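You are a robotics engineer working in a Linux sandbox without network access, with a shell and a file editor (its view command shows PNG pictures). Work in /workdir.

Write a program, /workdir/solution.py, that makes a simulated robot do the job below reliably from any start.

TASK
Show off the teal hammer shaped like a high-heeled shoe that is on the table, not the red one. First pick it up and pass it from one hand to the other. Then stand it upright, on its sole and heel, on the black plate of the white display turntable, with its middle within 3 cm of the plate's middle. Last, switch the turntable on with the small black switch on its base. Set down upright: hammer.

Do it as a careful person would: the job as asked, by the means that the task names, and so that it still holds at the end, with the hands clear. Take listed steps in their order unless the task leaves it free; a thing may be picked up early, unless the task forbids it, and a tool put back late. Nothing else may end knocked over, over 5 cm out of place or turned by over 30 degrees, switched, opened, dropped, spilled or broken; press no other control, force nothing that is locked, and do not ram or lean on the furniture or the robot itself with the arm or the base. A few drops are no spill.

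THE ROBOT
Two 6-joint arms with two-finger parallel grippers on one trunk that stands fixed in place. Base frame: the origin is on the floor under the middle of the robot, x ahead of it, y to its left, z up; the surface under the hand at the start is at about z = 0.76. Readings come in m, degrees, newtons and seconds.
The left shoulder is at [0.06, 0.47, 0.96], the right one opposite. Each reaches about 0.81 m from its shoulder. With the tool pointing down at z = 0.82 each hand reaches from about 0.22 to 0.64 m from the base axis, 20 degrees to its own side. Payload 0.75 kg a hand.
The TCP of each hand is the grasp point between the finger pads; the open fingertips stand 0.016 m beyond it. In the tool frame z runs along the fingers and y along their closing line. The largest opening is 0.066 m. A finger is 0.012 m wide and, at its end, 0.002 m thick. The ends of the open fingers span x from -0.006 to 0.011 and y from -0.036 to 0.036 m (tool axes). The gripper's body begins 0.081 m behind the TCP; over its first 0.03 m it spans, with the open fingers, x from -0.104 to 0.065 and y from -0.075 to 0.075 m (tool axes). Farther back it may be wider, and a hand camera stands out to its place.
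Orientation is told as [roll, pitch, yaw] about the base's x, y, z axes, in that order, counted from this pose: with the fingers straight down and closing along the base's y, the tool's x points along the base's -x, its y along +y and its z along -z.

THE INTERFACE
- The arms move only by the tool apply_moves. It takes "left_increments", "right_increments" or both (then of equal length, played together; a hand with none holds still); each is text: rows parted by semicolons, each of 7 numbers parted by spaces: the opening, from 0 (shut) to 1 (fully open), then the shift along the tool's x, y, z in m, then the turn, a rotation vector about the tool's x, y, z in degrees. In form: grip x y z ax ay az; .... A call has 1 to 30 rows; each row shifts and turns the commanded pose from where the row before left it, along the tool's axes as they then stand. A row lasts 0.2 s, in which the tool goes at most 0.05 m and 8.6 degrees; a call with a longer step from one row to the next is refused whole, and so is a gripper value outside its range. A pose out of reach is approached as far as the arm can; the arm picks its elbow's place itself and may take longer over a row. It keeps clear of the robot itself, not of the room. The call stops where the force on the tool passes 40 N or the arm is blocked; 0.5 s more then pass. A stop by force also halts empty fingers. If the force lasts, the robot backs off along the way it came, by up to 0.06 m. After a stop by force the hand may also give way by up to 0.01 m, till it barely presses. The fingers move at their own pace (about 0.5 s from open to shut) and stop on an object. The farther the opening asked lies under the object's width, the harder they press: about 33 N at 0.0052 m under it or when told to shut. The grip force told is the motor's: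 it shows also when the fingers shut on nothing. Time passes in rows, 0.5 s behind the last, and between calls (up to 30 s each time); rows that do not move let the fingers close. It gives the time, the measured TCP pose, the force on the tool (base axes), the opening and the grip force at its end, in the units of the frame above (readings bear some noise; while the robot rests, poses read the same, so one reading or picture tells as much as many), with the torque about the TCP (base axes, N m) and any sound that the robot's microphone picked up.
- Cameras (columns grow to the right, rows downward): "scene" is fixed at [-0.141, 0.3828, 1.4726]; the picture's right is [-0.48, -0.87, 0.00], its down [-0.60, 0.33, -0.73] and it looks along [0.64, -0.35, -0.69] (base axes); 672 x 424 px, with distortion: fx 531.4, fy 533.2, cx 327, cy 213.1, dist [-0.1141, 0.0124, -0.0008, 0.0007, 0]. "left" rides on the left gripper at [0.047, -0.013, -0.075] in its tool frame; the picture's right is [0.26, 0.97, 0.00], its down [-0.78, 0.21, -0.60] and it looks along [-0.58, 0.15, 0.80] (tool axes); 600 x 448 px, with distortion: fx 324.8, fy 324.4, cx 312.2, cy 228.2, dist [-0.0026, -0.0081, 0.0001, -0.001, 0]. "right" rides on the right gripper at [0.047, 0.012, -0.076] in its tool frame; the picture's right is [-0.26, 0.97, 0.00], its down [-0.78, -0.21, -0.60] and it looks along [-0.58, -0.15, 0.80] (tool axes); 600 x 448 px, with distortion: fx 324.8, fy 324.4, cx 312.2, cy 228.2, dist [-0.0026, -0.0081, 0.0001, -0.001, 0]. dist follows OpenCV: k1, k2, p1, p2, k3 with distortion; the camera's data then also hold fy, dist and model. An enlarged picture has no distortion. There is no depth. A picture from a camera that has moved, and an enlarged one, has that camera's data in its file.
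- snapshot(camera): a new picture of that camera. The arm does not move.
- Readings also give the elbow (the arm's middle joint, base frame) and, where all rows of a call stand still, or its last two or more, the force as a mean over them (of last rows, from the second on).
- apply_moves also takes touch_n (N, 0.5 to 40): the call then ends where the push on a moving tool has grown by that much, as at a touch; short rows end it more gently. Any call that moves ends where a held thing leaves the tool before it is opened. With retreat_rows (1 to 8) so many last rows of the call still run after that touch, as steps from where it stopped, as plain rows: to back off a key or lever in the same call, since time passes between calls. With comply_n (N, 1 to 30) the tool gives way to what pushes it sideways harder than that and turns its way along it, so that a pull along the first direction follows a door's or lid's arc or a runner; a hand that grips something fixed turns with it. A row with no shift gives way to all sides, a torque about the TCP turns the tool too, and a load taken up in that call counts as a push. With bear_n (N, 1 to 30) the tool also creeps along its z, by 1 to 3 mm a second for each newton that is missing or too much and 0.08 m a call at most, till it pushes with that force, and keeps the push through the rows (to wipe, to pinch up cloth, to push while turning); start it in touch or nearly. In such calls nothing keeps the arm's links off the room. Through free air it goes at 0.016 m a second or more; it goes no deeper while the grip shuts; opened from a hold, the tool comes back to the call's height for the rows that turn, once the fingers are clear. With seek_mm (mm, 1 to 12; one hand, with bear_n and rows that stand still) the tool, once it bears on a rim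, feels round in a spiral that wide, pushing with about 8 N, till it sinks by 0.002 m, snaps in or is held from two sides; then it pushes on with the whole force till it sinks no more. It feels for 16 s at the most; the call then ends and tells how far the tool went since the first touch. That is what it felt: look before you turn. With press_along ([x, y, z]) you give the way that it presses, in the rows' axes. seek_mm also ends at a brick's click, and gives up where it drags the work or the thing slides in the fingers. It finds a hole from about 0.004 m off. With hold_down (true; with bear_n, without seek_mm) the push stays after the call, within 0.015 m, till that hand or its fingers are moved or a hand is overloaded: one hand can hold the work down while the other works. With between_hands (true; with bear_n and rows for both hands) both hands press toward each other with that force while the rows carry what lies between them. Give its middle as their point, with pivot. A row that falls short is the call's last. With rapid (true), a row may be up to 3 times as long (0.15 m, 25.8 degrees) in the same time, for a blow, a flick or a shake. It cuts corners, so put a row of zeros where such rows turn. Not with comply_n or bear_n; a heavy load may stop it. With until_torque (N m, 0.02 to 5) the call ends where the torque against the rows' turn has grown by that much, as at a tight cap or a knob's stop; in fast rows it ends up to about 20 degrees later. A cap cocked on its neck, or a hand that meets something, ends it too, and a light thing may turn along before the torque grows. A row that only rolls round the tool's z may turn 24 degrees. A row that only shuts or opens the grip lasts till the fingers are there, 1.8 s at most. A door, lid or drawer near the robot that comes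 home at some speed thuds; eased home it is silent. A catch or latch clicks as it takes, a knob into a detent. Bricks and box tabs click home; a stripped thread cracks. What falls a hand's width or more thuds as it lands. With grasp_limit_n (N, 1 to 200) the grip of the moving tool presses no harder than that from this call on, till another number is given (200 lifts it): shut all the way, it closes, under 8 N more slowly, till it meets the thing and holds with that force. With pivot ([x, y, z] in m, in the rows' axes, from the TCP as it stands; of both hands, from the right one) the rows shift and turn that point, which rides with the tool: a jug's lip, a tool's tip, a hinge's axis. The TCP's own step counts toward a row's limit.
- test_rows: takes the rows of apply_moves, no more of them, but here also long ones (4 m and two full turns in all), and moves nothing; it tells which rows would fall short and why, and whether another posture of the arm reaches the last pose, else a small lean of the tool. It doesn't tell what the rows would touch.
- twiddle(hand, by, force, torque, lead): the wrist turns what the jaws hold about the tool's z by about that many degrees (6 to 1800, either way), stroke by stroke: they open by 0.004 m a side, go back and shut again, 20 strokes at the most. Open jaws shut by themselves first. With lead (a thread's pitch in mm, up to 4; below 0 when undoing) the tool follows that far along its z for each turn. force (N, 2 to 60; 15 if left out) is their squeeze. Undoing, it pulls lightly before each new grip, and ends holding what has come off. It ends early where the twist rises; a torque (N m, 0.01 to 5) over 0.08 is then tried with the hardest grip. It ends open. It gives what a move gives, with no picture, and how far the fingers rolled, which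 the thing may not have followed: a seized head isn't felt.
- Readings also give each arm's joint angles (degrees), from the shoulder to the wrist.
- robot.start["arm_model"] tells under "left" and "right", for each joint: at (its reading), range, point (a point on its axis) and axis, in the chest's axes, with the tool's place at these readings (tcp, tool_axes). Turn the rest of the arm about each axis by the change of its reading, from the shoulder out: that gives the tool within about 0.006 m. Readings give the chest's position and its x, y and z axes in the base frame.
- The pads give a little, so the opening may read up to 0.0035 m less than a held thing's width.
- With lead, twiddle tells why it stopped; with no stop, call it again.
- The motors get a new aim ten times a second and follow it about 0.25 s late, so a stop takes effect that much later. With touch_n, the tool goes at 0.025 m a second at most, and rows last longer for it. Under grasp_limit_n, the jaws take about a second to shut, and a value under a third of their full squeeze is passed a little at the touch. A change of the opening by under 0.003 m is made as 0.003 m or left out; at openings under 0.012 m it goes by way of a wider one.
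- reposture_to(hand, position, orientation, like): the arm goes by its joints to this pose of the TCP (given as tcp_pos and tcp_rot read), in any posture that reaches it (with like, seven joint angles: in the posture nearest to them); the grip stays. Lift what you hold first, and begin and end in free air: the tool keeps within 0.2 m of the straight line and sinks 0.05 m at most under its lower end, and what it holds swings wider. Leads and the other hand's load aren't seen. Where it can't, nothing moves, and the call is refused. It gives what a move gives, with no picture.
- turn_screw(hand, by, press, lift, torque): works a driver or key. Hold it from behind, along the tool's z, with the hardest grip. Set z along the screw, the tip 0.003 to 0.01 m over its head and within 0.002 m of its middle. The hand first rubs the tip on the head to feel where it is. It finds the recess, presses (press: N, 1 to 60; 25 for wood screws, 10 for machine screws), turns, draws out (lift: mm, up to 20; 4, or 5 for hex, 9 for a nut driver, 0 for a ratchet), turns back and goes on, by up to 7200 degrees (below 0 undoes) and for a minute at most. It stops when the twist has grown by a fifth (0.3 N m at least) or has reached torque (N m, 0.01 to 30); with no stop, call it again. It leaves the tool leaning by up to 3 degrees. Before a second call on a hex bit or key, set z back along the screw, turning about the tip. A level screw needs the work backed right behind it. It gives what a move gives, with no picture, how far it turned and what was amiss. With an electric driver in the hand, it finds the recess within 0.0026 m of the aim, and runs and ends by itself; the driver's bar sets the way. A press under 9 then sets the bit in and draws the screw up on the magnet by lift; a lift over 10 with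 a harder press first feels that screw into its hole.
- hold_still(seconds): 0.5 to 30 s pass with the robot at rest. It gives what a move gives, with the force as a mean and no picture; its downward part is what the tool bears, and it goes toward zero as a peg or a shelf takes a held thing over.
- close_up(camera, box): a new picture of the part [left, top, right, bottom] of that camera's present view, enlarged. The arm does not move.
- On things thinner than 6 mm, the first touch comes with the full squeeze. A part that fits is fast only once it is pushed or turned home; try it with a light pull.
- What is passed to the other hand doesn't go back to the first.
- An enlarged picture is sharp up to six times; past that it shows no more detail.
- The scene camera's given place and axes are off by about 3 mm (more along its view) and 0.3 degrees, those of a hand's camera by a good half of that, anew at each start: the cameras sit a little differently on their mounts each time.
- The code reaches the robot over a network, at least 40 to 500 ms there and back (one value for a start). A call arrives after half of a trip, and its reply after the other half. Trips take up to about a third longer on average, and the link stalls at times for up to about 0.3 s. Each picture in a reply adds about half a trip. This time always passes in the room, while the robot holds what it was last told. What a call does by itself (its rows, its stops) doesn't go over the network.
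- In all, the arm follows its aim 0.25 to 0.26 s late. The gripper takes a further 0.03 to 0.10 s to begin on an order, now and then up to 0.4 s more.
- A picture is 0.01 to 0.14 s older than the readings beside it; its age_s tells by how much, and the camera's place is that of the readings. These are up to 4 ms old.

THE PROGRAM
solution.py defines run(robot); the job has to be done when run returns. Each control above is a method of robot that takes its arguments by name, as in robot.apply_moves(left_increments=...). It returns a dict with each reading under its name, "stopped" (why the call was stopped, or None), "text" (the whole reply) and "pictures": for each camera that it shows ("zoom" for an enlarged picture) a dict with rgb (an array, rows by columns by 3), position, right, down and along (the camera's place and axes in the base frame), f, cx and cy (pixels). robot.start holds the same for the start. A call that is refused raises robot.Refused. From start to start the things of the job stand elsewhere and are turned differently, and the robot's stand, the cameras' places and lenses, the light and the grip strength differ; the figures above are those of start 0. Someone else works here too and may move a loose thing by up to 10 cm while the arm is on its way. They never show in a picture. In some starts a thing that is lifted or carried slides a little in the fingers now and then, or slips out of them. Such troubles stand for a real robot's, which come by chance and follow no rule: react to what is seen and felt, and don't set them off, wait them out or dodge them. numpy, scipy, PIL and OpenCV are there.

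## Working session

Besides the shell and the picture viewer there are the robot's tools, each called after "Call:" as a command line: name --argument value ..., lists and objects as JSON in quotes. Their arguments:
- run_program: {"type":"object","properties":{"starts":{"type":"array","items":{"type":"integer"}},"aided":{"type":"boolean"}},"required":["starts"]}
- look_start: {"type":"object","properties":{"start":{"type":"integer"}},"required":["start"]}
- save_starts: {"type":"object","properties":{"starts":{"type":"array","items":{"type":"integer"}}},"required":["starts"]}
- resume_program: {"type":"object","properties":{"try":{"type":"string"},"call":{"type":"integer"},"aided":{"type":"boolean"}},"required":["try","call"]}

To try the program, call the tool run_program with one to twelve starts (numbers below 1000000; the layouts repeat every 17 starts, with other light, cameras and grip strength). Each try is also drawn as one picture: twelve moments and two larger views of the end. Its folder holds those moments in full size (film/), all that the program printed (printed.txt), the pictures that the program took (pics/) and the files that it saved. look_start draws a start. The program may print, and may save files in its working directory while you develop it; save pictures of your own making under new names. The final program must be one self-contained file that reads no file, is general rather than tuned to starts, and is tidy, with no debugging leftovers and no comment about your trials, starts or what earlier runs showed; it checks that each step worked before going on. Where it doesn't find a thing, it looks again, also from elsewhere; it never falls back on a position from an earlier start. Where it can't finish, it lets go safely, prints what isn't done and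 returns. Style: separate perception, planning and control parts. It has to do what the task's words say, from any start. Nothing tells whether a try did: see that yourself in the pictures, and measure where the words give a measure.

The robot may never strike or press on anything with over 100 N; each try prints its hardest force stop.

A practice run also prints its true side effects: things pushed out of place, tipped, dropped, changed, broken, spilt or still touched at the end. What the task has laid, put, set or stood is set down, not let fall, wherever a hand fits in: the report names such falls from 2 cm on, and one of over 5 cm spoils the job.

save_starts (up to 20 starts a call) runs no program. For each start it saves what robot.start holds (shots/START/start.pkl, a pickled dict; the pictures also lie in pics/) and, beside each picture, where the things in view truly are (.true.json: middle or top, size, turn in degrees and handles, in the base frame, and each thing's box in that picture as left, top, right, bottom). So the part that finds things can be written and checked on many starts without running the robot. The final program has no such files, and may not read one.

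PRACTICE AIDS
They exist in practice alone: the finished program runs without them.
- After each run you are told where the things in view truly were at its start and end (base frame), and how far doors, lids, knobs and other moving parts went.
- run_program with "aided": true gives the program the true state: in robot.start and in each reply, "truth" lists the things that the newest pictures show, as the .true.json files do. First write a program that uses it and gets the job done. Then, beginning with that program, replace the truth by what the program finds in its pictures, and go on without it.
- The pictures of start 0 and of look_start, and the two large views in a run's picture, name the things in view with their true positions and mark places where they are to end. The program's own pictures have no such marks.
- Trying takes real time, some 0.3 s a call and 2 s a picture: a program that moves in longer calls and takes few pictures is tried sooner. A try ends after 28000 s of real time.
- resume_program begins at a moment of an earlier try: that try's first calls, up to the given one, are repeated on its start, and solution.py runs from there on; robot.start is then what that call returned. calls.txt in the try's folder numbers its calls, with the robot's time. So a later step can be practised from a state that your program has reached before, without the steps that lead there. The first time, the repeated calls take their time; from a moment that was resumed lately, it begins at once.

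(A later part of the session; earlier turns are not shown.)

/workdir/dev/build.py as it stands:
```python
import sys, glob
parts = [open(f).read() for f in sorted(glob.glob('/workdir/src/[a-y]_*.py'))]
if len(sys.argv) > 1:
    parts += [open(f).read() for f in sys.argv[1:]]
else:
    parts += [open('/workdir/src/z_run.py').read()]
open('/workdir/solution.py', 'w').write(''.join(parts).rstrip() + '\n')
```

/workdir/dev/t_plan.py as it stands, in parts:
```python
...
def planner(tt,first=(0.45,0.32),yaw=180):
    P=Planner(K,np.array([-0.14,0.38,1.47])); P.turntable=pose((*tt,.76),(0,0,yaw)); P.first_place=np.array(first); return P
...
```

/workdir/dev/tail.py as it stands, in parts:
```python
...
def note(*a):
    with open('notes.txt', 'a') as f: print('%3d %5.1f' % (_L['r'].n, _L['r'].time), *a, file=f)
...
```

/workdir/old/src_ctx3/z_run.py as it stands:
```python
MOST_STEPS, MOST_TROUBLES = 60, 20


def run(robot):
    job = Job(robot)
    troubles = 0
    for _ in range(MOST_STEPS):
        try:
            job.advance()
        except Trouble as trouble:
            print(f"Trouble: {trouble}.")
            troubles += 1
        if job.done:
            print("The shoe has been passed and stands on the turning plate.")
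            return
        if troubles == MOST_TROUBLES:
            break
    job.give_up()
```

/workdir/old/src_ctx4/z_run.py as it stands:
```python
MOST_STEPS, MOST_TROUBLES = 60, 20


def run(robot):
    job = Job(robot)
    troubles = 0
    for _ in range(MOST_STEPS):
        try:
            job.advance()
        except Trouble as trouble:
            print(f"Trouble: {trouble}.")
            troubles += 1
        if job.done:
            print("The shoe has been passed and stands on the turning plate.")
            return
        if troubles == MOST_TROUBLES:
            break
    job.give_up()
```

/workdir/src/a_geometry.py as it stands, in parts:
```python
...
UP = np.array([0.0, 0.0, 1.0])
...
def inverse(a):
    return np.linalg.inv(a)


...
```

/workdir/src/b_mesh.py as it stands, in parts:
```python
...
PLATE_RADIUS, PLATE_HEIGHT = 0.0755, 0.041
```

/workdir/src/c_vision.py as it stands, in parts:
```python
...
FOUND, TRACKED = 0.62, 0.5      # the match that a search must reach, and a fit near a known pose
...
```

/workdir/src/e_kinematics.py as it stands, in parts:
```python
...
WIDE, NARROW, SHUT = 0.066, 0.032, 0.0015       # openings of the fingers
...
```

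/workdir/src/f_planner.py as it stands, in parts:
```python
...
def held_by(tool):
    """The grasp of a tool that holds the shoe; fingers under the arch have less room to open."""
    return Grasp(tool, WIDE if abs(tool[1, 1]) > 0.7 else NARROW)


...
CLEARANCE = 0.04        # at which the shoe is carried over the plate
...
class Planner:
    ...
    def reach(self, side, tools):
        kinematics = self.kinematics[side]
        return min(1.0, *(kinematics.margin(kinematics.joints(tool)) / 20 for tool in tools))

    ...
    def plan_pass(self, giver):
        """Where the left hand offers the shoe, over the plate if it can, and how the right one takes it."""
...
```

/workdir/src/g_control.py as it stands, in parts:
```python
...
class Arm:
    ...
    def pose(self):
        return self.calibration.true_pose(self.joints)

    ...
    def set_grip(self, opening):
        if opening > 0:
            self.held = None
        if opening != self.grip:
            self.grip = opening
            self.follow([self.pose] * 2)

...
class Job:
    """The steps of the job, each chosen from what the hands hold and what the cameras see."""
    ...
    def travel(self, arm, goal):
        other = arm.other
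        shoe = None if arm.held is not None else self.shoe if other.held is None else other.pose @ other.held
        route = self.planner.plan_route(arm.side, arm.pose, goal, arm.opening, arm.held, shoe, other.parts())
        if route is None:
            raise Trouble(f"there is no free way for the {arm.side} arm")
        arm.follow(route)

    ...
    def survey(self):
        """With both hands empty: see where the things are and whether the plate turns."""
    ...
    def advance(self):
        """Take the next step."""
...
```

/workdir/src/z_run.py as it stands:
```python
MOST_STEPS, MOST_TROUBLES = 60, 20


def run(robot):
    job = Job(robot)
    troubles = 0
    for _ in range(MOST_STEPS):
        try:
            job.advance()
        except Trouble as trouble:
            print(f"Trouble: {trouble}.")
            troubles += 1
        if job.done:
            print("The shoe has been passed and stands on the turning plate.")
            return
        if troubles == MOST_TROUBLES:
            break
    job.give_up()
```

```bash
cd /workdir; ls runs/007_start3 | head -8; grep -n -B8 -A12 "left the" runs/007_start3/notes.txt | cut -c1-200 | head -50; python3 dev/sum.py 020; grep "FOUND shoe\|TROUBLE\|DROP" runs/020_start1/notes.txt | cut -c1-200 | head -20;  grep "FOUND shoe\|TROUBLE\|DROP" runs/020_start4/notes.txt | cut -c1-200 | head -12
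```

```text
calls.txt
film
film.png
log.pkl
notes.txt
pics
printed.txt
solution.py
125-  truth a {'centre': [0.526, 0.353, 0.798], 'yaw': 15.0, 'tilt': 0, 'foot_top_z': [0.76, 0.836]}
126-pre 181.8 n 2 err [2.2 0.4 1. ] [-0.1 -2.9  0.3] F [ 2.2 -2.   6.3] op 0.066 None [ 37.6   8.9   0.  132.5 -83.9  36.  124.4]
127-  track left 0.72 0.72 0.0039 [1.8 4.  5.6] [ 5.9 -1.7 -2.5]
128-pre2 185.4 n 3 err [ 1.6 -0.9 -0.2] [-0.5 -2.6 -0.1] F [3.2 0.1 5.2] op 0.066 None [ 35.8  17.4   0.  129.6 -94.8  37.7 129.8]
129-  track left 0.7 0.62 0.0024 [-0.3  2.   1.6] [ 0.2 -1.4  2.5]
130-at 189.2 n 3 err [ 1.5 -0.6  0.5] [-0.4 -2.7 -0.4] F [ 3.1 -2.1  5.2] op 0.066 None [  31.6   26.4    0.   124.1 -102.9   38.3  137.2]
131-grip left 0 0.0262 32.8 None
132-  truth closed {'centre': [0.525, 0.358, 0.798], 'yaw': 18.0, 'tilt': 0, 'foot_top_z': [0.76, 0.836]}
133:lift 192.3 n 0 err [-1.8  4.1 42.5] [ 1.1 -1.3  0. ] F [ 1.6  0.9 -0.5] op 0.0 stopped in row 2 (left hand): the held thing left the tool; the commanded pose is now the measured one [ 31.7  18.9  
134-  truth lifted {'centre': [0.519, 0.364, 0.798], 'yaw': 18.0, 'tilt': 0, 'foot_top_z': [0.76, 0.836]}
135-  track left 0.24 0.14 0.004 [27.8 -3.1 26.8] [  7.4 -37.7  -7.7]
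136-  truth later {'centre': [0.519, 0.364, 0.798], 'yaw': 18.0, 'tilt': 0, 'foot_top_z': [0.76, 0.836]}
137-grip left 1 0.0 0.0 stopped in row 1 (left hand): the force on the tool passed its limit at 40 N (the readings are from after the stop); the commanded pose is now the measured one
138-  truth a {'centre': [0.521, 0.36, 0.798], 'yaw': 22.0, 'tilt': 0, 'foot_top_z': [0.76, 0.836]}
139-pre 204.9 n 3 err [-4.4  1.5 -6.5] [ 0.9 -2.9 -0.8] F [-1.8  2.1 -8.6] op 0.0656 None [ 19.4  16.4   0.  100.5  -2.1  60.8  41.5]
140-  truth a {'centre': [0.521, 0.36, 0.798], 'yaw': 22.0, 'tilt': 0, 'foot_top_z': [0.76, 0.836]}
141-pre 207.7 n 2 err [ 2.  -0.2 -0.8] [ 0.2 -5.  -0.8] F [ 2.5 -1.8  5.8] op 0.0656 None [ 19.3  15.8   0.  100.3  -2.   59.3  41.5]
142-  track left 0.6 0.97 0.0017 [ 3.2 -4.3 -2.4] [ 1.3  0.2 -7.4]
143-pre2 210.6 n 2 err [ 1.9 -0.3 -0.4] [ 0.  -4.9 -0.9] F [ 3.2 -1.3  6.1] op 0.0656 None [ 19.6  20.1   0.  102.9  -3.4  53.1  35.2]
144-  track left 0.93 0.96 0.0013 [-0.4 -0.6 -0. ] [ 0.5  0.  -0.3]
145-at 214.8 n 3 err [-3.2  0.5 -4.6] [ 0.5 -4.1 -0.5] F [-1.1  1.6 -2.1] op 0.0656 None [ 20.   25.9   0.  105.9  -4.8  45.3  37.1]
020_start1 7:PICK-l 29:!the left hand can't take the shoe as it lies! 37:!the left hand can't take the shoe as it lies! 45:!the left hand can't take the shoe as it lies! 51:!the left hand can't take the shoe as it lies! 65:!the left hand can't take the shoe as it lies! 73:!the left hand can't take the shoe as it lies! 81:!the left hand can't take the shoe as it lies! 95:!the left hand can't take the shoe as it lies! 109:!the left hand can't take the shoe as it lies! 124:!the left hand can't take the shoe as it lies! 138:!the left hand can't take the shoe as it lies! 152:!the left hand can't take the shoe as it lies! 166:!the left hand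 can't take the shoe as it lies! 174:!the left hand can't take the shoe as it lies! 182:PICK-l 184:(shoe 0.13) 184:!the shoe isn't seen where it was! 194:!the left hand can't take the shoe as it lies! 194:END
020_start13 7:PICK-l 28:PICK-l 42:PUT-l 64:PICK-l 80:PASS 98:PUT-r 121:SWITCH 138:END
020_start2 7:PICK-l 29:PICK-l 41:PASS 58:PUT-r 81:SWITCH 98:END
020_start4 7:PICK-l 29:!the left hand can't take the shoe as it lies! 38:!the left hand can't take the shoe as it lies! 47:!the left hand can't take the shoe as it lies! 56:!the left hand can't take the shoe as it lies! 64:!the left hand can't take the shoe as it lies! 72:!the left hand can't take the shoe as it lies! 81:!the left hand can't take the shoe as it lies! 90:!the left hand can't take the shoe as it lies! 99:!the left hand can't take the shoe as it lies! 107:PICK-l 114:(shoe 0.37) 114:!the shoe isn't seen where it was! 127:PICK-l 130:(shoe 0.49) 130:!the shoe isn't seen where it was! 142:!the left hand can't take the shoe as it lies! 150:!the left hand can't take the shoe as it lies! 158:!the left hand can't take the shoe as it lies! 167:!the left hand can't take the shoe as it lies! 176:!the left hand can't take the shoe as it lies! 176:END
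020_start6 7:PICK-l 29:PICK-l 43:PASS 64:PUT-r 88:SWITCH 106:END
020_start7 7:PICK-l 29:PICK-l 41:PASS 60:PUT-r 82:SWITCH 99:END
  6   0.0 FOUND shoe ('[0.471  0.3152 0.7598] [ 0.   0.1 -0.5]', [0.4717, 0.3152, 0.7978]) TRUE [0.474, 0.321, 0.798] yaw 0.0 tilt 0
 18  19.9 DROP 0.05673966691279858 0.836734693877551
 29  33.1 FOUND shoe ('[0.4029 0.1172 0.7616] [ 15.1  12.7 131.5]', [0.4045, 0.1303, 0.7973]) TRUE [0.484, 0.142, 0.819] yaw 81.0 tilt 18
 29  33.1 TROUBLE the left hand can't take the shoe as it lies
 37  42.2 FOUND shoe ('[0.4625 0.1328 0.7622] [ 1.9 17.8 79.3]', [0.466, 0.1446, 0.7982]) TRUE [0.484, 0.142, 0.819] yaw 81.0 tilt 18
 37  42.2 TROUBLE the left hand can't take the shoe as it lies
 45  51.9 FOUND shoe ('[0.4631 0.1326 0.7629] [ 1.9 17.8 79.3]', [0.4667, 0.1443, 0.799]) TRUE [0.484, 0.142, 0.819] yaw 81.0 tilt 18
 45  51.9 TROUBLE the left hand can't take the shoe as it lies
 51  61.8 FOUND shoe ('[0.4643 0.1328 0.7646] [ 2.6 17.5 79.2]', [0.4683, 0.1443, 0.8007]) TRUE [0.484, 0.142, 0.819] yaw 81.0 tilt 18
 51  61.8 TROUBLE the left hand can't take the shoe as it lies
 60  67.3 FOUND shoe None TRUE [0.484, 0.142, 0.819] yaw 81.0 tilt 18
 65  75.4 FOUND shoe ('[0.4626 0.1331 0.7623] [ 2.  17.6 79.2]', [0.4662, 0.1448, 0.7983]) TRUE [0.484, 0.142, 0.819] yaw 81.0 tilt 18
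 65  75.4 TROUBLE the left hand can't take the shoe as it lies
 73  85.2 FOUND shoe ('[0.376  0.0949 0.7626] [ 21.4   3.9 158.1]', [0.3783, 0.1089, 0.7979]) TRUE [0.484, 0.142, 0.819] yaw 81.0 tilt 18
 73  85.2 TROUBLE the left hand can't take the shoe as it lies
 81  95.1 FOUND shoe ('[0.463  0.1324 0.763 ] [ 2.1 17.9 79.3]', [0.4666, 0.1443, 0.799]) TRUE [0.484, 0.142, 0.819] yaw 81.0 tilt 18
 81  95.1 TROUBLE the left hand can't take the shoe as it lies
 90 104.9 FOUND shoe None TRUE [0.484, 0.142, 0.819] yaw 81.0 tilt 18
 95 112.5 FOUND shoe ('[0.4637 0.1333 0.7639] [ 2.8 17.4 78.9]', [0.4679, 0.1447, 0.8]) TRUE [0.484, 0.142, 0.819] yaw 81.0 tilt 18
 95 112.5 TROUBLE the left hand can't take the shoe as it lies
  6   0.0 FOUND shoe ('[0.5052 0.3679 0.7566] [-0.   0.  -0.2]', [0.5059, 0.368, 0.7946]) TRUE [0.509, 0.363, 0.798] yaw 0.0 tilt 0
 18  19.6 DROP 0.0743470822183119 0.7959183673469387
 29  34.2 FOUND shoe ('[0.4523 0.1381 0.8033] [167.6  13.9  15.3]', [0.4465, 0.1281, 0.7671]) TRUE [0.408, 0.168, 0.771] yaw 63.0 tilt 162
 29  34.2 TROUBLE the left hand can't take the shoe as it lies
 38  40.1 FOUND shoe ('[0.4156 0.182  0.8035] [-177.6   18.2   63. ]', [0.409, 0.1727, 0.7672]) TRUE [0.408, 0.168, 0.771] yaw 63.0 tilt 162
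 38  40.1 TROUBLE the left hand can't take the shoe as it lies
 47  48.0 FOUND shoe ('[0.4511 0.1405 0.8034] [168.1  13.9  17.1]', [0.4454, 0.1306, 0.7671]) TRUE [0.408, 0.168, 0.771] yaw 63.0 tilt 162
 47  48.0 TROUBLE the left hand can't take the shoe as it lies
 56  55.9 FOUND shoe ('[0.4517 0.1395 0.8034] [167.9  13.9  16.3]', [0.4459, 0.1295, 0.7671]) TRUE [0.408, 0.168, 0.771] yaw 63.0 tilt 162
 56  55.9 TROUBLE the left hand can't take the shoe as it lies
 64  64.0 FOUND shoe ('[0.3972 0.188  0.8043] [-176.9   17.8   72.2]', [0.3919, 0.1782, 0.768]) TRUE [0.408, 0.168, 0.771] yaw 63.0 tilt 162
 64  64.0 TROUBLE the left hand can't take the shoe as it lies
```

```bash
cd /workdir; cat > dev/many.py <<'E'
# test only: let the shoe fall again and again near the plate's rim, and see how it is found
def run(robot):
    job = Job(robot); L = job.left
    rng = np.random.default_rng(int(abs(robot.start['left_tcp_pos'][0]) * 1e4 + abs(robot.start['pictures']['scene']['position'][0]) * 1e4) + 7)
    for k in range(8):
        bad = 0
        for _ in range(9):
            try:
                if L.held is not None and job.planner.plan_pass(held_by(inverse(L.held))) is not None: break
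                job.advance()
            except Trouble as t:
                bad += 1
                if bad > 2: return
        if L.held is None: return
        top = job.planner.turntable[:3, 3] + (PLATE_HEIGHT + CLEARANCE) * UP
        for _ in range(200):
            r, a, yaw = rng.uniform(0.035, 0.125), np.radians(rng.uniform(60, 130)), rng.uniform(15, 85)
            S = pose(top + r * np.array([np.cos(a), np.sin(a), 0]), (0, 0, yaw))
            if job.planner.reach('left', [S @ inverse(L.held)]) > 0.3: break
        else: return
        try:
            job.travel(L, S @ inverse(L.held))
            note('DROP', round(r, 3), round(np.degrees(a)), round(yaw))
            L.set_grip(0.04); L.set_grip(WIDE)
        except Trouble: pass
    job.survey()
E
python3 dev/build.py dev/many.py dev/tail.py
```

```text
(no output)
```

Call:
run_program --starts '[1,4,6,7,8,10,11,12]' --aided true

```text
start 1: the program ran to its end; ended at 493 s after 373 calls; force stops 0; side effects: none; picture: runs/024_start1/film.png
truly, at the start (base frame, m): shoe hammer middle [0.474, 0.321, 0.798], turned 0.0 degrees; turntable top top [0.47, 0.05, 0.801], turned 180.0 degrees; turntable switch middle [0.375, 0.051, 0.784], turned to -10.0 degrees (shut -10.0, open 10.0); turntable plate middle [0.47, 0.05, 0.797], turned to 0.0 degrees (shut 0.0, open 360.0); display turntable middle [0.45, 0.05, 0.776], turned 180.0 degrees; shoe hammer middle [0.435, -0.293, 0.798], turned 0.0 degrees
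truly, at the end (base frame, m): shoe hammer middle [0.404, 0.34, 0.798], turned -167.0 degrees; turntable top top [0.471, 0.049, 0.801], turned -163.0 degrees; turntable switch middle [0.376, 0.05, 0.784], turned to -10.0 degrees (shut -10.0, open 10.0); shoe hammer middle [0.435, -0.293, 0.798], turned 0.0 degrees; turntable plate middle [0.471, 0.049, 0.797], turned to 17.0 degrees (shut 0.0, open 360.0); display turntable middle [0.451, 0.049, 0.776], turned -180.0 degrees; stock box lid middle [0.4, -0.476, 0.815], turned -89.0 degrees; stock box middle [0.4, -0.476, 0.79], turned -89.0 degrees; stock box lid middle [0.52, 0.745, 0.815], turned -98.0 degrees; stock box middle [0.52, 0.745, 0.79], turned -98.0 degrees
truly, parts that move: turntable switch turns from -10 (shut) to 10 (open) degrees: -10 at the start, -10 to -10 on the way, -10 at the end; turntable plate turns from 0 (shut) to 360 (open) degrees: 0 at the start, 0 to 19.9 on the way, 17 at the end

start 4: the program ran to its end; ended at 110 s after 88 calls; force stops 0; side effects: hammer shelf tipped; hammer shelf was dropped, not set down; picture: runs/024_start4/film.png
truly, at the start (base frame, m): shoe hammer middle [0.509, 0.363, 0.798], turned 0.0 degrees; turntable top top [0.47, 0.05, 0.801], turned 180.0 degrees; turntable switch middle [0.375, 0.051, 0.784], turned to -10.0 degrees (shut -10.0, open 10.0); turntable plate middle [0.47, 0.05, 0.797], turned to 0.0 degrees (shut 0.0, open 360.0); display turntable middle [0.45, 0.05, 0.776], turned 180.0 degrees; shoe hammer middle [0.488, -0.21, 0.798], turned 0.0 degrees
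truly, at the end (base frame, m): shoe hammer middle [0.574, 0.148, 0.777], turned 76.0 degrees; turntable top top [0.47, 0.05, 0.801], turned 168.0 degrees; turntable switch middle [0.375, 0.05, 0.784], turned to -10.0 degrees (shut -10.0, open 10.0); turntable plate middle [0.47, 0.05, 0.797], turned to -11.9 degrees (shut 0.0, open 360.0); display turntable middle [0.45, 0.05, 0.776], turned 180.0 degrees; stock box lid middle [0.4, -0.476, 0.815], turned -89.0 degrees; shoe hammer middle [0.488, -0.21, 0.798], turned 0.0 degrees; stock box middle [0.4, -0.476, 0.79], turned -89.0 degrees
truly, parts that move: turntable switch turns from -10 (shut) to 10 (open) degrees: -10 at the start, -10 to -10 on the way, -10 at the end; turntable plate turns from 0 (shut) to 360 (open) degrees: 0 at the start, -11.9 to 0 on the way, -11.9 at the end

start 6: the program ran to its end; ended at 80 s after 56 calls; force stops 0; side effects: hammer shelf tipped; hammer shelf was dropped, not set down; picture: runs/024_start6/film.png
truly, at the start (base frame, m): shoe hammer middle [0.394, 0.372, 0.798], turned 0.0 degrees; turntable top top [0.47, 0.05, 0.801], turned 180.0 degrees; turntable switch middle [0.375, 0.051, 0.784], turned to -10.0 degrees (shut -10.0, open 10.0); turntable plate middle [0.47, 0.05, 0.797], turned to 0.0 degrees (shut 0.0, open 360.0); display turntable middle [0.45, 0.05, 0.776], turned 180.0 degrees; shoe hammer middle [0.326, -0.21, 0.798], turned 0.0 degrees; stock box lid middle [0.52, 0.745, 0.815], turned -98.0 degrees
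truly, at the end (base frame, m): shoe hammer middle [0.368, 0.109, 0.778], turned 56.0 degrees; turntable top top [0.471, 0.05, 0.801], turned -177.0 degrees; turntable switch middle [0.376, 0.05, 0.784], turned to -10.0 degrees (shut -10.0, open 10.0); shoe hammer middle [0.326, -0.21, 0.798], turned 0.0 degrees; stock box lid middle [0.4, -0.476, 0.815], turned -89.0 degrees; stock box middle [0.4, -0.476, 0.79], turned -89.0 degrees; turntable plate middle [0.471, 0.05, 0.797], turned to 3.4 degrees (shut 0.0, open 360.0); display turntable middle [0.451, 0.05, 0.776], turned -180.0 degrees
truly, parts that move: turntable switch turns from -10 (shut) to 10 (open) degrees: -10 at the start, -10 to -10 on the way, -10 at the end; turntable plate turns from 0 (shut) to 360 (open) degrees: 0 at the start, 0 to 3.4 on the way, 3.4 at the end

start 7: the program ran to its end; ended at 265 s after 155 calls; force stops 0; side effects: hammer shelf tipped; hammer shelf was dropped, not set down; picture: runs/024_start7/film.png
truly, at the start (base frame, m): shoe hammer middle [0.503, 0.266, 0.798], turned 0.0 degrees; turntable top top [0.52, 0.05, 0.801], turned 180.0 degrees; turntable switch middle [0.425, 0.051, 0.784], turned to -10.0 degrees (shut -10.0, open 10.0); turntable plate middle [0.52, 0.05, 0.797], turned to 0.0 degrees (shut 0.0, open 360.0); display turntable middle [0.5, 0.05, 0.776], turned 180.0 degrees; shoe hammer middle [0.485, -0.277, 0.798], turned 0.0 degrees
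truly, at the end (base frame, m): shoe hammer middle [0.449, 0.149, 0.777], turned 67.0 degrees; turntable top top [0.521, 0.049, 0.801], turned -174.0 degrees; turntable switch middle [0.426, 0.05, 0.784], turned to -10.0 degrees (shut -10.0, open 10.0); turntable plate middle [0.521, 0.049, 0.797], turned to 6.1 degrees (shut 0.0, open 360.0); display turntable middle [0.501, 0.049, 0.776], turned 180.0 degrees; shoe hammer middle [0.485, -0.277, 0.798], turned 0.0 degrees; stock box lid middle [0.45, -0.476, 0.815], turned -89.0 degrees; stock box middle [0.45, -0.476, 0.79], turned -89.0 degrees
truly, parts that move: turntable switch turns from -10 (shut) to 10 (open) degrees: -10 at the start, -10 to -10 on the way, -10 at the end; turntable plate turns from 0 (shut) to 360 (open) degrees: 0 at the start, -2.6 to 6.1 on the way, 6.1 at the end

start 8: the program ran to its end; ended at 79 s after 69 calls; force stops 0; side effects: hammer shelf tipped; hammer shelf was dropped, not set down; picture: runs/024_start8/film.png
truly, at the start (base frame, m): shoe hammer middle [0.369, 0.334, 0.798], turned 0.0 degrees; turntable top top [0.47, 0.05, 0.801], turned 180.0 degrees; turntable switch middle [0.375, 0.051, 0.784], turned to -10.0 degrees (shut -10.0, open 10.0); turntable plate middle [0.47, 0.05, 0.797], turned to 0.0 degrees (shut 0.0, open 360.0); display turntable middle [0.45, 0.05, 0.776], turned 180.0 degrees; shoe hammer middle [0.372, -0.21, 0.798], turned 0.0 degrees
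truly, at the end (base frame, m): shoe hammer middle [0.38, 0.111, 0.795], turned 118.0 degrees; turntable top top [0.47, 0.05, 0.801], turned 180.0 degrees; turntable switch middle [0.375, 0.05, 0.784], turned to -10.0 degrees (shut -10.0, open 10.0); shoe hammer middle [0.372, -0.21, 0.798], turned 0.0 degrees; stock box lid middle [0.4, -0.476, 0.815], turned -89.0 degrees; stock box middle [0.4, -0.476, 0.79], turned -89.0 degrees; turntable plate middle [0.47, 0.05, 0.797], turned to -0.2 degrees (shut 0.0, open 360.0); display turntable middle [0.45, 0.05, 0.776], turned 180.0 degrees
truly, parts that move: turntable switch turns from -10 (shut) to 10 (open) degrees: -10 at the start, -10 to -10 on the way, -10 at the end; turntable plate turns from 0 (shut) to 360 (open) degrees: 0 at the start, -0.2 to 0 on the way, -0.2 at the end

start 10: the program ran to its end; ended at 46 s after 40 calls; force stops 0; side effects: none; picture: runs/024_start10/film.png
truly, at the start (base frame, m): shoe hammer middle [0.424, 0.227, 0.798], turned 0.0 degrees; turntable top top [0.47, 0.05, 0.801], turned 180.0 degrees; turntable switch middle [0.375, 0.051, 0.784], turned to -10.0 degrees (shut -10.0, open 10.0); turntable plate middle [0.47, 0.05, 0.797], turned to 0.0 degrees (shut 0.0, open 360.0); display turntable middle [0.45, 0.05, 0.776], turned 180.0 degrees; shoe hammer middle [0.435, -0.281, 0.798], turned 0.0 degrees; stock box lid middle [0.52, 0.745, 0.815], turned -98.0 degrees
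truly, at the end (base frame, m): shoe hammer middle [0.442, 0.149, 0.819], turned 80.0 degrees; turntable top top [0.47, 0.05, 0.801], turned -177.0 degrees; turntable switch middle [0.375, 0.051, 0.784], turned to -10.0 degrees (shut -10.0, open 10.0); shoe hammer middle [0.435, -0.281, 0.798], turned 0.0 degrees; stock box lid middle [0.4, -0.476, 0.815], turned -89.0 degrees; stock box middle [0.4, -0.476, 0.79], turned -89.0 degrees; turntable plate middle [0.47, 0.05, 0.797], turned to 3.3 degrees (shut 0.0, open 360.0); display turntable middle [0.45, 0.05, 0.776], turned 180.0 degrees
truly, parts that move: turntable switch turns from -10 (shut) to 10 (open) degrees: -10 at the start, -10 to -10 on the way, -10 at the end; turntable plate turns from 0 (shut) to 360 (open) degrees: 0 at the start, 0 to 3.3 on the way, 3.3 at the end

start 11: the program ran to its end; ended at 287 s after 176 calls; force stops 0; side effects: hammer shelf was dropped, not set down; picture: runs/024_start11/film.png
truly, at the start (base frame, m): shoe hammer middle [0.462, 0.32, 0.798], turned 0.0 degrees; turntable top top [0.47, 0.05, 0.801], turned 180.0 degrees; turntable switch middle [0.375, 0.051, 0.784], turned to -10.0 degrees (shut -10.0, open 10.0); shoe hammer middle [0.435, -0.128, 0.798], turned 0.0 degrees; turntable plate middle [0.47, 0.05, 0.797], turned to 0.0 degrees (shut 0.0, open 360.0); display turntable middle [0.45, 0.05, 0.776], turned 180.0 degrees
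truly, at the end (base frame, m): shoe hammer middle [0.473, 0.156, 0.819], turned 78.0 degrees; turntable top top [0.47, 0.05, 0.801], turned -175.0 degrees; turntable switch middle [0.375, 0.051, 0.784], turned to -10.0 degrees (shut -10.0, open 10.0); stock box lid middle [0.4, -0.476, 0.815], turned -89.0 degrees; shoe hammer middle [0.435, -0.128, 0.798], turned 0.0 degrees; stock box middle [0.4, -0.476, 0.79], turned -89.0 degrees
truly, parts that move: turntable switch turns from -10 (shut) to 10 (open) degrees: -10 at the start, -10 to -10 on the way, -10 at the end; turntable plate turns from 0 (shut) to 360 (open) degrees: 0 at the start, 0 to 4.5 on the way, 4.5 at the end

start 12: the program ran to its end; ended at 532 s after 345 calls; force stops 0; side effects: hammer shelf was dropped, not set down; picture: runs/024_start12/film.png
truly, at the start (base frame, m): shoe hammer middle [0.526, 0.269, 0.798], turned 0.0 degrees; turntable top top [0.47, 0.05, 0.801], turned 180.0 degrees; turntable switch middle [0.375, 0.051, 0.784], turned to -10.0 degrees (shut -10.0, open 10.0); shoe hammer middle [0.435, -0.112, 0.798], turned 0.0 degrees; turntable plate middle [0.47, 0.05, 0.797], turned to 0.0 degrees (shut 0.0, open 360.0); display turntable middle [0.45, 0.05, 0.776], turned 180.0 degrees; stock box lid middle [0.52, 0.745, 0.815], turned -98.0 degrees
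truly, at the end (base frame, m): shoe hammer middle [0.484, 0.138, 0.819], turned 85.0 degrees; turntable top top [0.47, 0.051, 0.801], turned -175.0 degrees; turntable switch middle [0.375, 0.051, 0.784], turned to -10.0 degrees (shut -10.0, open 10.0); stock box lid middle [0.4, -0.476, 0.815], turned -89.0 degrees; shoe hammer middle [0.435, -0.112, 0.798], turned 0.0 degrees; stock box middle [0.4, -0.476, 0.79], turned -89.0 degrees; turntable plate middle [0.47, 0.051, 0.797], turned to 5.2 degrees (shut 0.0, open 360.0); display turntable middle [0.45, 0.051, 0.776], turned -180.0 degrees
truly, parts that move: turntable switch turns from -10 (shut) to 10 (open) degrees: -10 at the start, -10 to -10 on the way, -10 at the end; turntable plate turns from 0 (shut) to 360 (open) degrees: 0 at the start, 0 to 16.3 on the way, 5.2 at the end
```

```bash
cd /workdir; cat > dev/drops.sh <<'E'
for s in /workdir/runs/$1*; do basename $s; grep  "DROP\|FOUND shoe\|PICK\|PUT\|TROUBLE" $s/notes.txt | sed -e "s/FOUND shoe ('\[[^]]*\] /F /; s/TROUBLE the/!/; s/  */ /g" | cut -c1-125 ; done
E
bash dev/drops.sh 024 | grep -v "PICK left \[-0.0[23]" | head -130
```

```text
024_start1
 6 0.0 F [ 0. 0.1 -0.5]', [0.4718, 0.3151, 0.7978]) TRUE [0.474, 0.321, 0.798] yaw 0.0 tilt 0
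 9 11.7 ! shoe isn't seen where it was
 17 20.5 F [ 0. 0.1 -25.6]', [0.4479, 0.3769, 0.7979]) TRUE [0.449, 0.383, 0.798] yaw -25.0 tilt 0
 29 37.5 DROP 0.098 123 54
 40 47.3 F [ 0. 0. 42.1]', [0.4127, 0.1419, 0.7978]) TRUE [0.415, 0.147, 0.798] yaw 43.0 tilt 0
 40 47.3 PICK left [-0.0602 0. 0.0653] [ 0. -58. 0.] 0.066
 57 66.3 PUT left [0.4711 0.3152 0.7597] [ 0. 0. 40.]
 77 87.5 F [-0.1 0.1 39.1]', [0.4709, 0.3161, 0.7979]) TRUE [0.472, 0.321, 0.798] yaw 40.0 tilt 0
 97 109.4 DROP 0.077 103 20
106 120.8 F [-85.9 -7.4 50.1]', [0.4169, 0.2014, 0.7824]) TRUE [0.418, 0.207, 0.782] yaw 50.0 tilt 86
121 145.0 PUT left [0.4155 0.308 0.7657] [-15. 0. -40.]
143 179.1 F [ -0. 0.1 -38.8]', [0.4161, 0.3059, 0.7979]) TRUE [0.418, 0.312, 0.798] yaw -39.0 tilt 0
156 199.4 DROP 0.095 70 45
167 211.0 F [ 4.8 20.5 52.4]', [0.5135, 0.1413, 0.8357]) TRUE [0.504, 0.154, 0.819] yaw 50.0 tilt 18
171 226.5 ! shoe isn't seen where it was
182 240.4 F [ 4.1 19.4 51.4]', [0.5094, 0.1445, 0.8294]) TRUE [0.504, 0.154, 0.819] yaw 50.0 tilt 18
196 263.4 PUT left [0.4622 0.3195 0.7657] [15. 0. 60.]
217 290.2 F [-0.1 0.1 58. ]', [0.4627, 0.3231, 0.7978]) TRUE [0.464, 0.328, 0.798] yaw 58.0 tilt 0
232 307.9 DROP 0.082 107 73
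244 317.7 FOUND shoe None TRUE [0.373, 0.119, 0.786] yaw 96.0 tilt 104
250 322.8 FOUND shoe None TRUE [0.373, 0.119, 0.786] yaw 96.0 tilt 104
256 332.6 FOUND shoe None TRUE [0.373, 0.119, 0.786] yaw 96.0 tilt 104
262 341.2 FOUND shoe None TRUE [0.373, 0.119, 0.786] yaw 96.0 tilt 104
268 354.2 FOUND shoe None TRUE [0.373, 0.119, 0.786] yaw 96.0 tilt 104
274 362.1 FOUND shoe None TRUE [0.373, 0.119, 0.786] yaw 96.0 tilt 104
274 362.1 ! teal shoe is nowhere to be seen
285 373.3 FOUND shoe None TRUE [0.373, 0.119, 0.786] yaw 96.0 tilt 104
291 378.7 FOUND shoe None TRUE [0.373, 0.119, 0.786] yaw 96.0 tilt 104
297 388.8 FOUND shoe None TRUE [0.373, 0.119, 0.786] yaw 96.0 tilt 104
303 397.8 FOUND shoe None TRUE [0.373, 0.119, 0.786] yaw 96.0 tilt 104
309 410.9 FOUND shoe None TRUE [0.373, 0.119, 0.786] yaw 96.0 tilt 104
315 419.7 FOUND shoe None TRUE [0.373, 0.119, 0.786] yaw 96.0 tilt 104
315 419.7 ! teal shoe is nowhere to be seen
325 431.7 F [-102.4 17.2 94.5]', [0.3733, 0.1118, 0.7829]) TRUE [0.373, 0.119, 0.786] yaw 96.0 tilt 104
340 450.4 PUT left [0.4212 0.325 0.7657] [ -15. 0. -170.]
359 474.2 F [ 0.1 0. -169.6]', [0.4181, 0.3259, 0.7979]) TRUE [0.421, 0.332, 0.798] yaw -170.0 tilt 0
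373 492.9 ! shoe has left the left hand
024_start10
 6 0.0 F [-0. -0. 0.1]', [0.4251, 0.2272, 0.7981]) TRUE [0.424, 0.227, 0.798] yaw 0.0 tilt 0
 19 25.5 DROP 0.086 107 74
 28 35.4 F [ 3.2 16.5 79. ]', [0.4348, 0.1508, 0.8021]) TRUE [0.442, 0.149, 0.819] yaw 80.0 tilt 18
 28 35.4 ! left hand can't take the shoe as it lies
 34 40.6 F [ 3.1 16.7 79.2]', [0.4353, 0.1507, 0.8029]) TRUE [0.442, 0.149, 0.819] yaw 80.0 tilt 18
 34 40.6 ! left hand can't take the shoe as it lies
 40 45.6 F [ 3.2 16.6 79. ]', [0.4348, 0.1507, 0.8019]) TRUE [0.442, 0.149, 0.819] yaw 80.0 tilt 18
 40 45.6 ! left hand can't take the shoe as it lies
024_start11
 6 0.0 F [0. 0.1 0.3]', [0.4586, 0.3259, 0.7977]) TRUE [0.462, 0.32, 0.798] yaw 0.0 tilt 0
 21 26.6 DROP 0.113 91 50
 32 37.7 F [-86. -7.5 52.4]', [0.4205, 0.2138, 0.7824]) TRUE [0.421, 0.209, 0.782] yaw 53.0 tilt 86
 46 68.0 PUT left [0.449 0.3216 0.7657] [-15. 0. -60.]
 58 88.5 ! left hand doesn't get to its aim
 59 88.5 PUT left [0.449 0.3216 0.7657] [-15. 0. -60.]
 83 132.9 F [-85.9 -7.5 -68.2]', [0.4845, 0.3382, 0.7824]) TRUE [0.489, 0.334, 0.782] yaw -68.0 tilt 86
 96 164.4 ! shoe has left the left hand
103 172.2 F [-85.9 -7.5 -50.8]', [0.5058, 0.3173, 0.7824]) TRUE [0.51, 0.313, 0.782] yaw -50.0 tilt 86
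116 188.9 PUT left [0.449 0.3216 0.7657] [-15. 0. -60.]
139 235.1 F [ -0.1 0.2 -59.6]', [0.4508, 0.3173, 0.7978]) TRUE [0.454, 0.312, 0.798] yaw -60.0 tilt 0
153 261.3 DROP 0.075 93 63
164 272.3 F [-2. 15.5 81.2]', [0.4854, 0.1551, 0.7985]) TRUE [0.473, 0.156, 0.819] yaw 78.0 tilt 18
164 272.3 ! left hand can't take the shoe as it lies
170 280.2 F [-2.5 15.3 80.8]', [0.4831, 0.156, 0.8007]) TRUE [0.473, 0.156, 0.819] yaw 78.0 tilt 18
170 280.2 ! left hand can't take the shoe as it lies
176 285.8 F [-2.5 15.3 80.9]', [0.4831, 0.156, 0.8006]) TRUE [0.473, 0.156, 0.819] yaw 78.0 tilt 18
176 285.8 ! left hand can't take the shoe as it lies
024_start12
 6 0.0 F [-0.1 0. 0.5]', [0.5315, 0.2623, 0.7961]) TRUE [0.526, 0.269, 0.798] yaw 0.0 tilt 0
 19 25.3 DROP 0.116 72 47
 28 36.9 F [-85.9 -7.4 9. ]', [0.4717, 0.1951, 0.7807]) TRUE [0.466, 0.203, 0.782] yaw 9.0 tilt 86
 42 65.6 PUT left [0.4475 0.258 0.7639] [-15. 0. -60.]
 64 104.9 F [ 0. 0. -58.4]', [0.4477, 0.2565, 0.7961]) TRUE [0.442, 0.263, 0.798] yaw -59.0 tilt 0
 67 112.4 ! shoe isn't seen where it was
 75 122.5 F [ -0. 0. -46.]', [0.3626, 0.2542, 0.7961]) TRUE [0.356, 0.261, 0.798] yaw -46.0 tilt 0
 87 143.9 DROP 0.042 104 40
 98 156.0 F [-0. 0.1 42.9]', [0.4707, 0.085, 0.8371]) TRUE [0.465, 0.091, 0.839] yaw 43.0 tilt 0
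112 179.0 DROP 0.116 115 70
121 189.6 F [-85.9 -7.4 63.3]', [0.3711, 0.1941, 0.7807]) TRUE [0.365, 0.201, 0.782] yaw 63.0 tilt 86
135 211.4 PUT left [0.4587 0.2719 0.7639] [-15. 0. 170.]
157 245.8 F [ -0.1 0.2 170.5]', [0.464, 0.273, 0.796]) TRUE [0.459, 0.279, 0.798] yaw 170.0 tilt 0
174 283.4 DROP 0.052 69 61
185 295.4 F [ 0. 0.1 64.1]', [0.4972, 0.0916, 0.8371]) TRUE [0.492, 0.098, 0.839] yaw 65.0 tilt 0
197 314.6 DROP 0.056 112 69
206 326.0 F [ 0. 0.1 71.1]', [0.4532, 0.0935, 0.8372]) TRUE [0.447, 0.099, 0.839] yaw 71.0 tilt 0
218 342.5 DROP 0.037 98 61
227 354.2 F [ 0. 0.1 62. ]', [0.4725, 0.0772, 0.8372]) TRUE [0.467, 0.083, 0.839] yaw 62.0 tilt 0
239 372.1 DROP 0.112 88 22
248 384.1 F [-85.9 -7.4 12.3]', [0.5139, 0.2295, 0.7807]) TRUE [0.509, 0.237, 0.782] yaw 13.0 tilt 86
248 384.1 PICK left [-0.0185 -0.009 0.0341] [90. 45. -0.] 0.032
264 403.1 PUT left [0.5435 0.2265 0.7779] [-86. -7.5 20. ]
284 427.6 F [-85.9 -7.3 19.7]', [0.5312, 0.2627, 0.7807]) TRUE [0.526, 0.27, 0.782] yaw 20.0 tilt 86
297 447.7 PUT left [0.4475 0.258 0.7639] [-15. 0. -60.]
320 488.1 F [ 0. 0. -59.8]', [0.4495, 0.2544, 0.7961]) TRUE [0.444, 0.261, 0.798] yaw -60.0 tilt 0
334 516.4 DROP 0.066 77 76
345 527.8 F [ 4.6 13.3 79.9]', [0.4771, 0.1183, 0.7997]) TRUE [0.484, 0.138, 0.819] yaw 85.0 tilt 18
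024_start4
 6 0.0 F [-0. 0. -0.2]', [0.5059, 0.3679, 0.7947]) TRUE [0.509, 0.363, 0.798] yaw 0.0 tilt 0
 19 22.5 DROP 0.11 118 26
 30 32.3 F [-0. 0. 23.7]', [0.4164, 0.1593, 0.7946]) TRUE [0.421, 0.154, 0.798] yaw 24.0 tilt 0
 46 53.3 DROP 0.124 63 57
 57 65.6 F [180. 23. 88.7]', [0.5375, 0.1541, 0.7675]) TRUE [0.574, 0.148, 0.777] yaw 76.0 tilt 127
 57 65.6 ! left hand can't take the shoe as it lies
 65 72.3 F [-173.5 23.6 -164.4]', [0.5042, 0.0765, 0.8084]) TRUE [0.574, 0.148, 0.777] yaw 76.0 tilt 127
 65 72.3 PICK left [-0.0678 0.0093 0.0217] [-180. -55. 82.5] 0.032
 68 83.5 ! shoe isn't seen where it was
 80 93.0 FOUND shoe None TRUE [0.574, 0.148, 0.777] yaw 76.0 tilt 127
 85 100.0 F [-172.7 23.7 -165.5]', [0.504, 0.0778, 0.8084]) TRUE [0.574, 0.148, 0.777] yaw 76.0 tilt 127
 85 100.0 PICK left [-0.0678 0.0093 0.0217] [-180. -55. 82.5] 0.032
 87 109.4 ! shoe isn't seen where it was
024_start6
 6 0.0 F [ 0. 0.1 -1.2]', [0.3895, 0.3756, 0.7956]) TRUE [0.394, 0.372, 0.798] yaw 0.0 tilt 0
 9 14.8 ! shoe isn't seen where it was
 17 24.6 F [-0. 0.1 15. ]', [0.4424, 0.3192, 0.7957]) TRUE [0.446, 0.315, 0.798] yaw 15.0 tilt 0
 33 48.9 DROP 0.074 129 58
 44 61.9 F [-103.1 4.4 55.8]', [0.3659, 0.1119, 0.7788]) TRUE [0.368, 0.109, 0.778] yaw 56.0 tilt 105
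 44 61.9 ! left hand can't take the shoe as it lies
 50 72.0 F [-103.3 4.4 55.8]', [0.3672, 0.1115, 0.78]) TRUE [0.368, 0.109, 0.778] yaw 56.0 tilt 105
 50 72.0 ! left hand can't take the shoe as it lies
 56 78.8 F [-103.5 4.4 55.7]', [0.3662, 0.1117, 0.779]) TRUE [0.368, 0.109, 0.778] yaw 56.0 tilt 105
 56 78.8 ! left hand can't take the shoe as it lies
024_start7
 6 0.0 F [-0. 0.1 -0.2]', [0.502, 0.2691, 0.7988]) TRUE [0.503, 0.266, 0.798] yaw 0.0 tilt 0
 19 26.1 DROP 0.036 114 66
 30 39.5 F [ 0. 0. 62.5]', [0.5089, 0.0854, 0.8398]) TRUE [0.51, 0.082, 0.839] yaw 63.0 tilt 0
 46 64.8 DROP 0.122 122 52
 55 77.9 F [ 0. 0.1 64.5]', [0.4894, 0.1874, 0.7989]) TRUE [0.49, 0.183, 0.798] yaw 65.0 tilt 0
 69 99.6 DROP 0.074 93 72
 82 112.8 FOUND shoe None TRUE [0.449, 0.149, 0.777] yaw 67.0 tilt 126
 89 122.9 FOUND shoe None TRUE [0.449, 0.149, 0.777] yaw 67.0 tilt 126
 95 137.6 FOUND shoe None TRUE [0.449, 0.149, 0.777] yaw 67.0 tilt 126
```

```bash
cd /workdir; tail -22 runs/024_start1/notes.txt | cut -c1-200; grep -B12 "has left" runs/024_start11/notes.txt | cut -c1-200; bash dev/drops.sh 024_start8 | tail -12
```

```text
360 476.3       move left 2 miss [-0.8  0.4 -0.5] [ 0.1  0.  -0.5] op 0.0658 F [8.4, -6.8, 3.3] 
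360 476.3   grip left 0.066 0.0658
360 476.3   travel left [0.457 0.333 0.882]
362 484.1       move left 33 miss [-1.9 -0.5 -0.2] [-0.2  0.3  0.1] op 0.0658 F [-14.4, 4.9, 1.4] 
363 484.1    track shoe m 0.98 sh 1.00 d [4.8 1.4 5.1] [ 0.8  0.6 -1.7] | belief [0.4181 0.3259 0.7979] -169.6 0.1 TRUE [0.421, 0.332, 0.798] yaw -170.0 tilt 0
363 484.1    bias left [-1.2  5.1 -0.7] [ 0.6 -1.5 -1.3]
364 485.3       move left 2 miss [ 1.5 -0.5  2.7] [-0.2 -0.3  0.3] op 0.0658 F [2.3, -0.2, 7.1] 
365 485.3    track shoe m 0.97 sh 0.69 d [-0.4 -0.   0.2] [-0.  -0.  -0.1] | belief [0.4181 0.3259 0.7979] -169.6 0.1 TRUE [0.421, 0.332, 0.798] yaw -170.0 tilt 0
365 485.3    bias left [-0.5  4.8 -0.5] [ 0.6 -1.5 -1.3]
366 486.6       move left 2 miss [-2.4  0.3 -1.9] [0.2 0.3 0. ] op 0.0658 F [-1.6, -0.8, 5.8] 
367 487.4       move left 1 miss [-0.1 -0.1 -0.8] [-0.1 -0.  -0.1] op 0.0658 F [-10.2, 3.8, -0.6] 
368 487.4    track shoe m 0.97 sh 0.67 d [-0.1 -0.2  0. ] [ 0.1 -0.   0. ] | belief [0.4181 0.3259 0.7979] -169.6 0.1 TRUE [0.421, 0.332, 0.798] yaw -170.0 tilt 0
368 487.4    bias left [-0.4  4.4 -0.5] [ 0.6 -1.5 -1.4]
369 488.6       move left 2 miss [0.3 0.5 1.6] [-0.2  0.1 -0.2] op 0.0658 F [-13.2, 4.4, 4.3] 
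370 488.6    track shoe m 0.94 sh 0.66 d [-0.   0.1 -0.4] [ 0.1 -0.  -0. ] | belief [0.4181 0.3259 0.7979] -169.6 0.1 TRUE [0.421, 0.332, 0.798] yaw -170.0 tilt 0
370 488.6    bias left [-0.3  4.4 -0.9] [ 0.6 -1.5 -1.4]
371 490.3       move left 2 miss [ 1.3  0.5 -0. ] [ 0.2 -0.3  0.5] op 0.0248 F [-8.8, 3.7, 5.0] 
371 490.3   grip left 0.0 0.0248
372 490.3    track shoe m 1.00 sh 0.53 d [-0.3  3.8  0.6] [ 0.2  0.4 -1.4] | belief [0.4181 0.3259 0.7979] -169.6 0.1 TRUE [0.421, 0.336, 0.798] yaw -172.0 tilt 0
372 490.3    held left None [-0.0294  0.0024  0.04  ] [ 0.4 10.6  1.8]
373 492.9 TROUBLE the shoe has left the left hand
373 492.9 END
 89 156.5    track shoe m 0.99 sh 0.54 d [-1.7  0.8  0.7] [-0.7 -2.3  0.4] | belief [0.4845 0.3382 0.7824] -68.2 86.0 TRUE [0.489, 0.334, 0.782] yaw -68.0 tilt 86
 89 156.5    bias left [-3.3  8.5 -0.6] [-1.4  0.7  3.2]
 90 157.9       move left 2 miss [-0.3  0.4  0.2] [-0.1  0.  -0. ] op 0.032 F [2.5, 0.8, 5.6] 
 91 157.9    track shoe m 0.95 sh 0.49 d [-0.1  0.3  0.5] [-0.1 -0.4 -0.1] | belief [0.4845 0.3382 0.7824] -68.2 86.0 TRUE [0.489, 0.334, 0.782] yaw -68.0 tilt 86
 91 157.9    bias left [-2.5  8.1 -0.2] [-1.7  0.9  3.1]
 92 159.4       move left 2 miss [-0.3  0.5  0.6] [ 0.3 -0.2  0.1] op 0.032 F [2.8, 1.3, 5.6] 
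 93 159.4    track shoe m 0.91 sh 0.41 d [-0.1  0.2 -0. ] [-0.1 -0.2 -0.1] | belief [0.4845 0.3382 0.7824] -68.2 86.0 TRUE [0.489, 0.334, 0.782] yaw -68.0 tilt 86
 93 159.4    bias left [-1.9  7.9 -0.2] [-1.8  1.   3. ]
 94 161.2       move left 2 miss [-0.8 -0.1 -1.2] [ 0.   0.1 -0.1] op 0.0056 F [2.9, 1.6, 8.0] 
 94 161.2   grip left 0.0 0.0056
 95 161.2    track shoe m 0.91 sh 0.16 d [0.4 0.3 0.6] [ 1.  -0.4  0.4] | belief [0.4845 0.3382 0.7824] -68.2 86.0 TRUE [0.489, 0.333, 0.782] yaw -68.0 tilt 86
 95 161.2    held left None [-0.0259 -0.0071  0.0399] [-73.  -42.3 155.8]
 96 164.4 TROUBLE the shoe has left the left hand
 6 0.0 F [-0. -0. -0.2]', [0.3701, 0.3297, 0.7981]) TRUE [0.369, 0.334, 0.798] yaw 0.0 tilt 0
 7 8.5 PICK left [-0.031 0. 0.0383] [ 0. 30. 0.] 0.066
 19 21.7 DROP 0.111 105 31
 28 31.8 F [-0. 0.1 31.1]', [0.4761, 0.172, 0.7982]) TRUE [0.476, 0.177, 0.798] yaw 31.0 tilt 0
 28 31.8 PICK left [-0.031 0. 0.0383] [ 0. 30. 0.] 0.046
 41 50.0 DROP 0.063 125 83
 52 59.8 F [-85.5 16.1 117.3]', [0.3787, 0.0917, 0.7841]) TRUE [0.38, 0.111, 0.795] yaw 118.0 tilt 88
 52 59.8 ! left hand can't take the shoe as it lies
 61 67.4 F [-84.7 15.4 115. ]', [0.3902, 0.0993, 0.7831]) TRUE [0.38, 0.111, 0.795] yaw 118.0 tilt 88
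 61 67.4 ! left hand can't take the shoe as it lies
 69 76.0 F [-87.6 -1.8 109. ]', [0.3824, 0.0729, 0.7826]) TRUE [0.38, 0.111, 0.795] yaw 118.0 tilt 88
 69 76.0 ! left hand can't take the shoe as it lies
```

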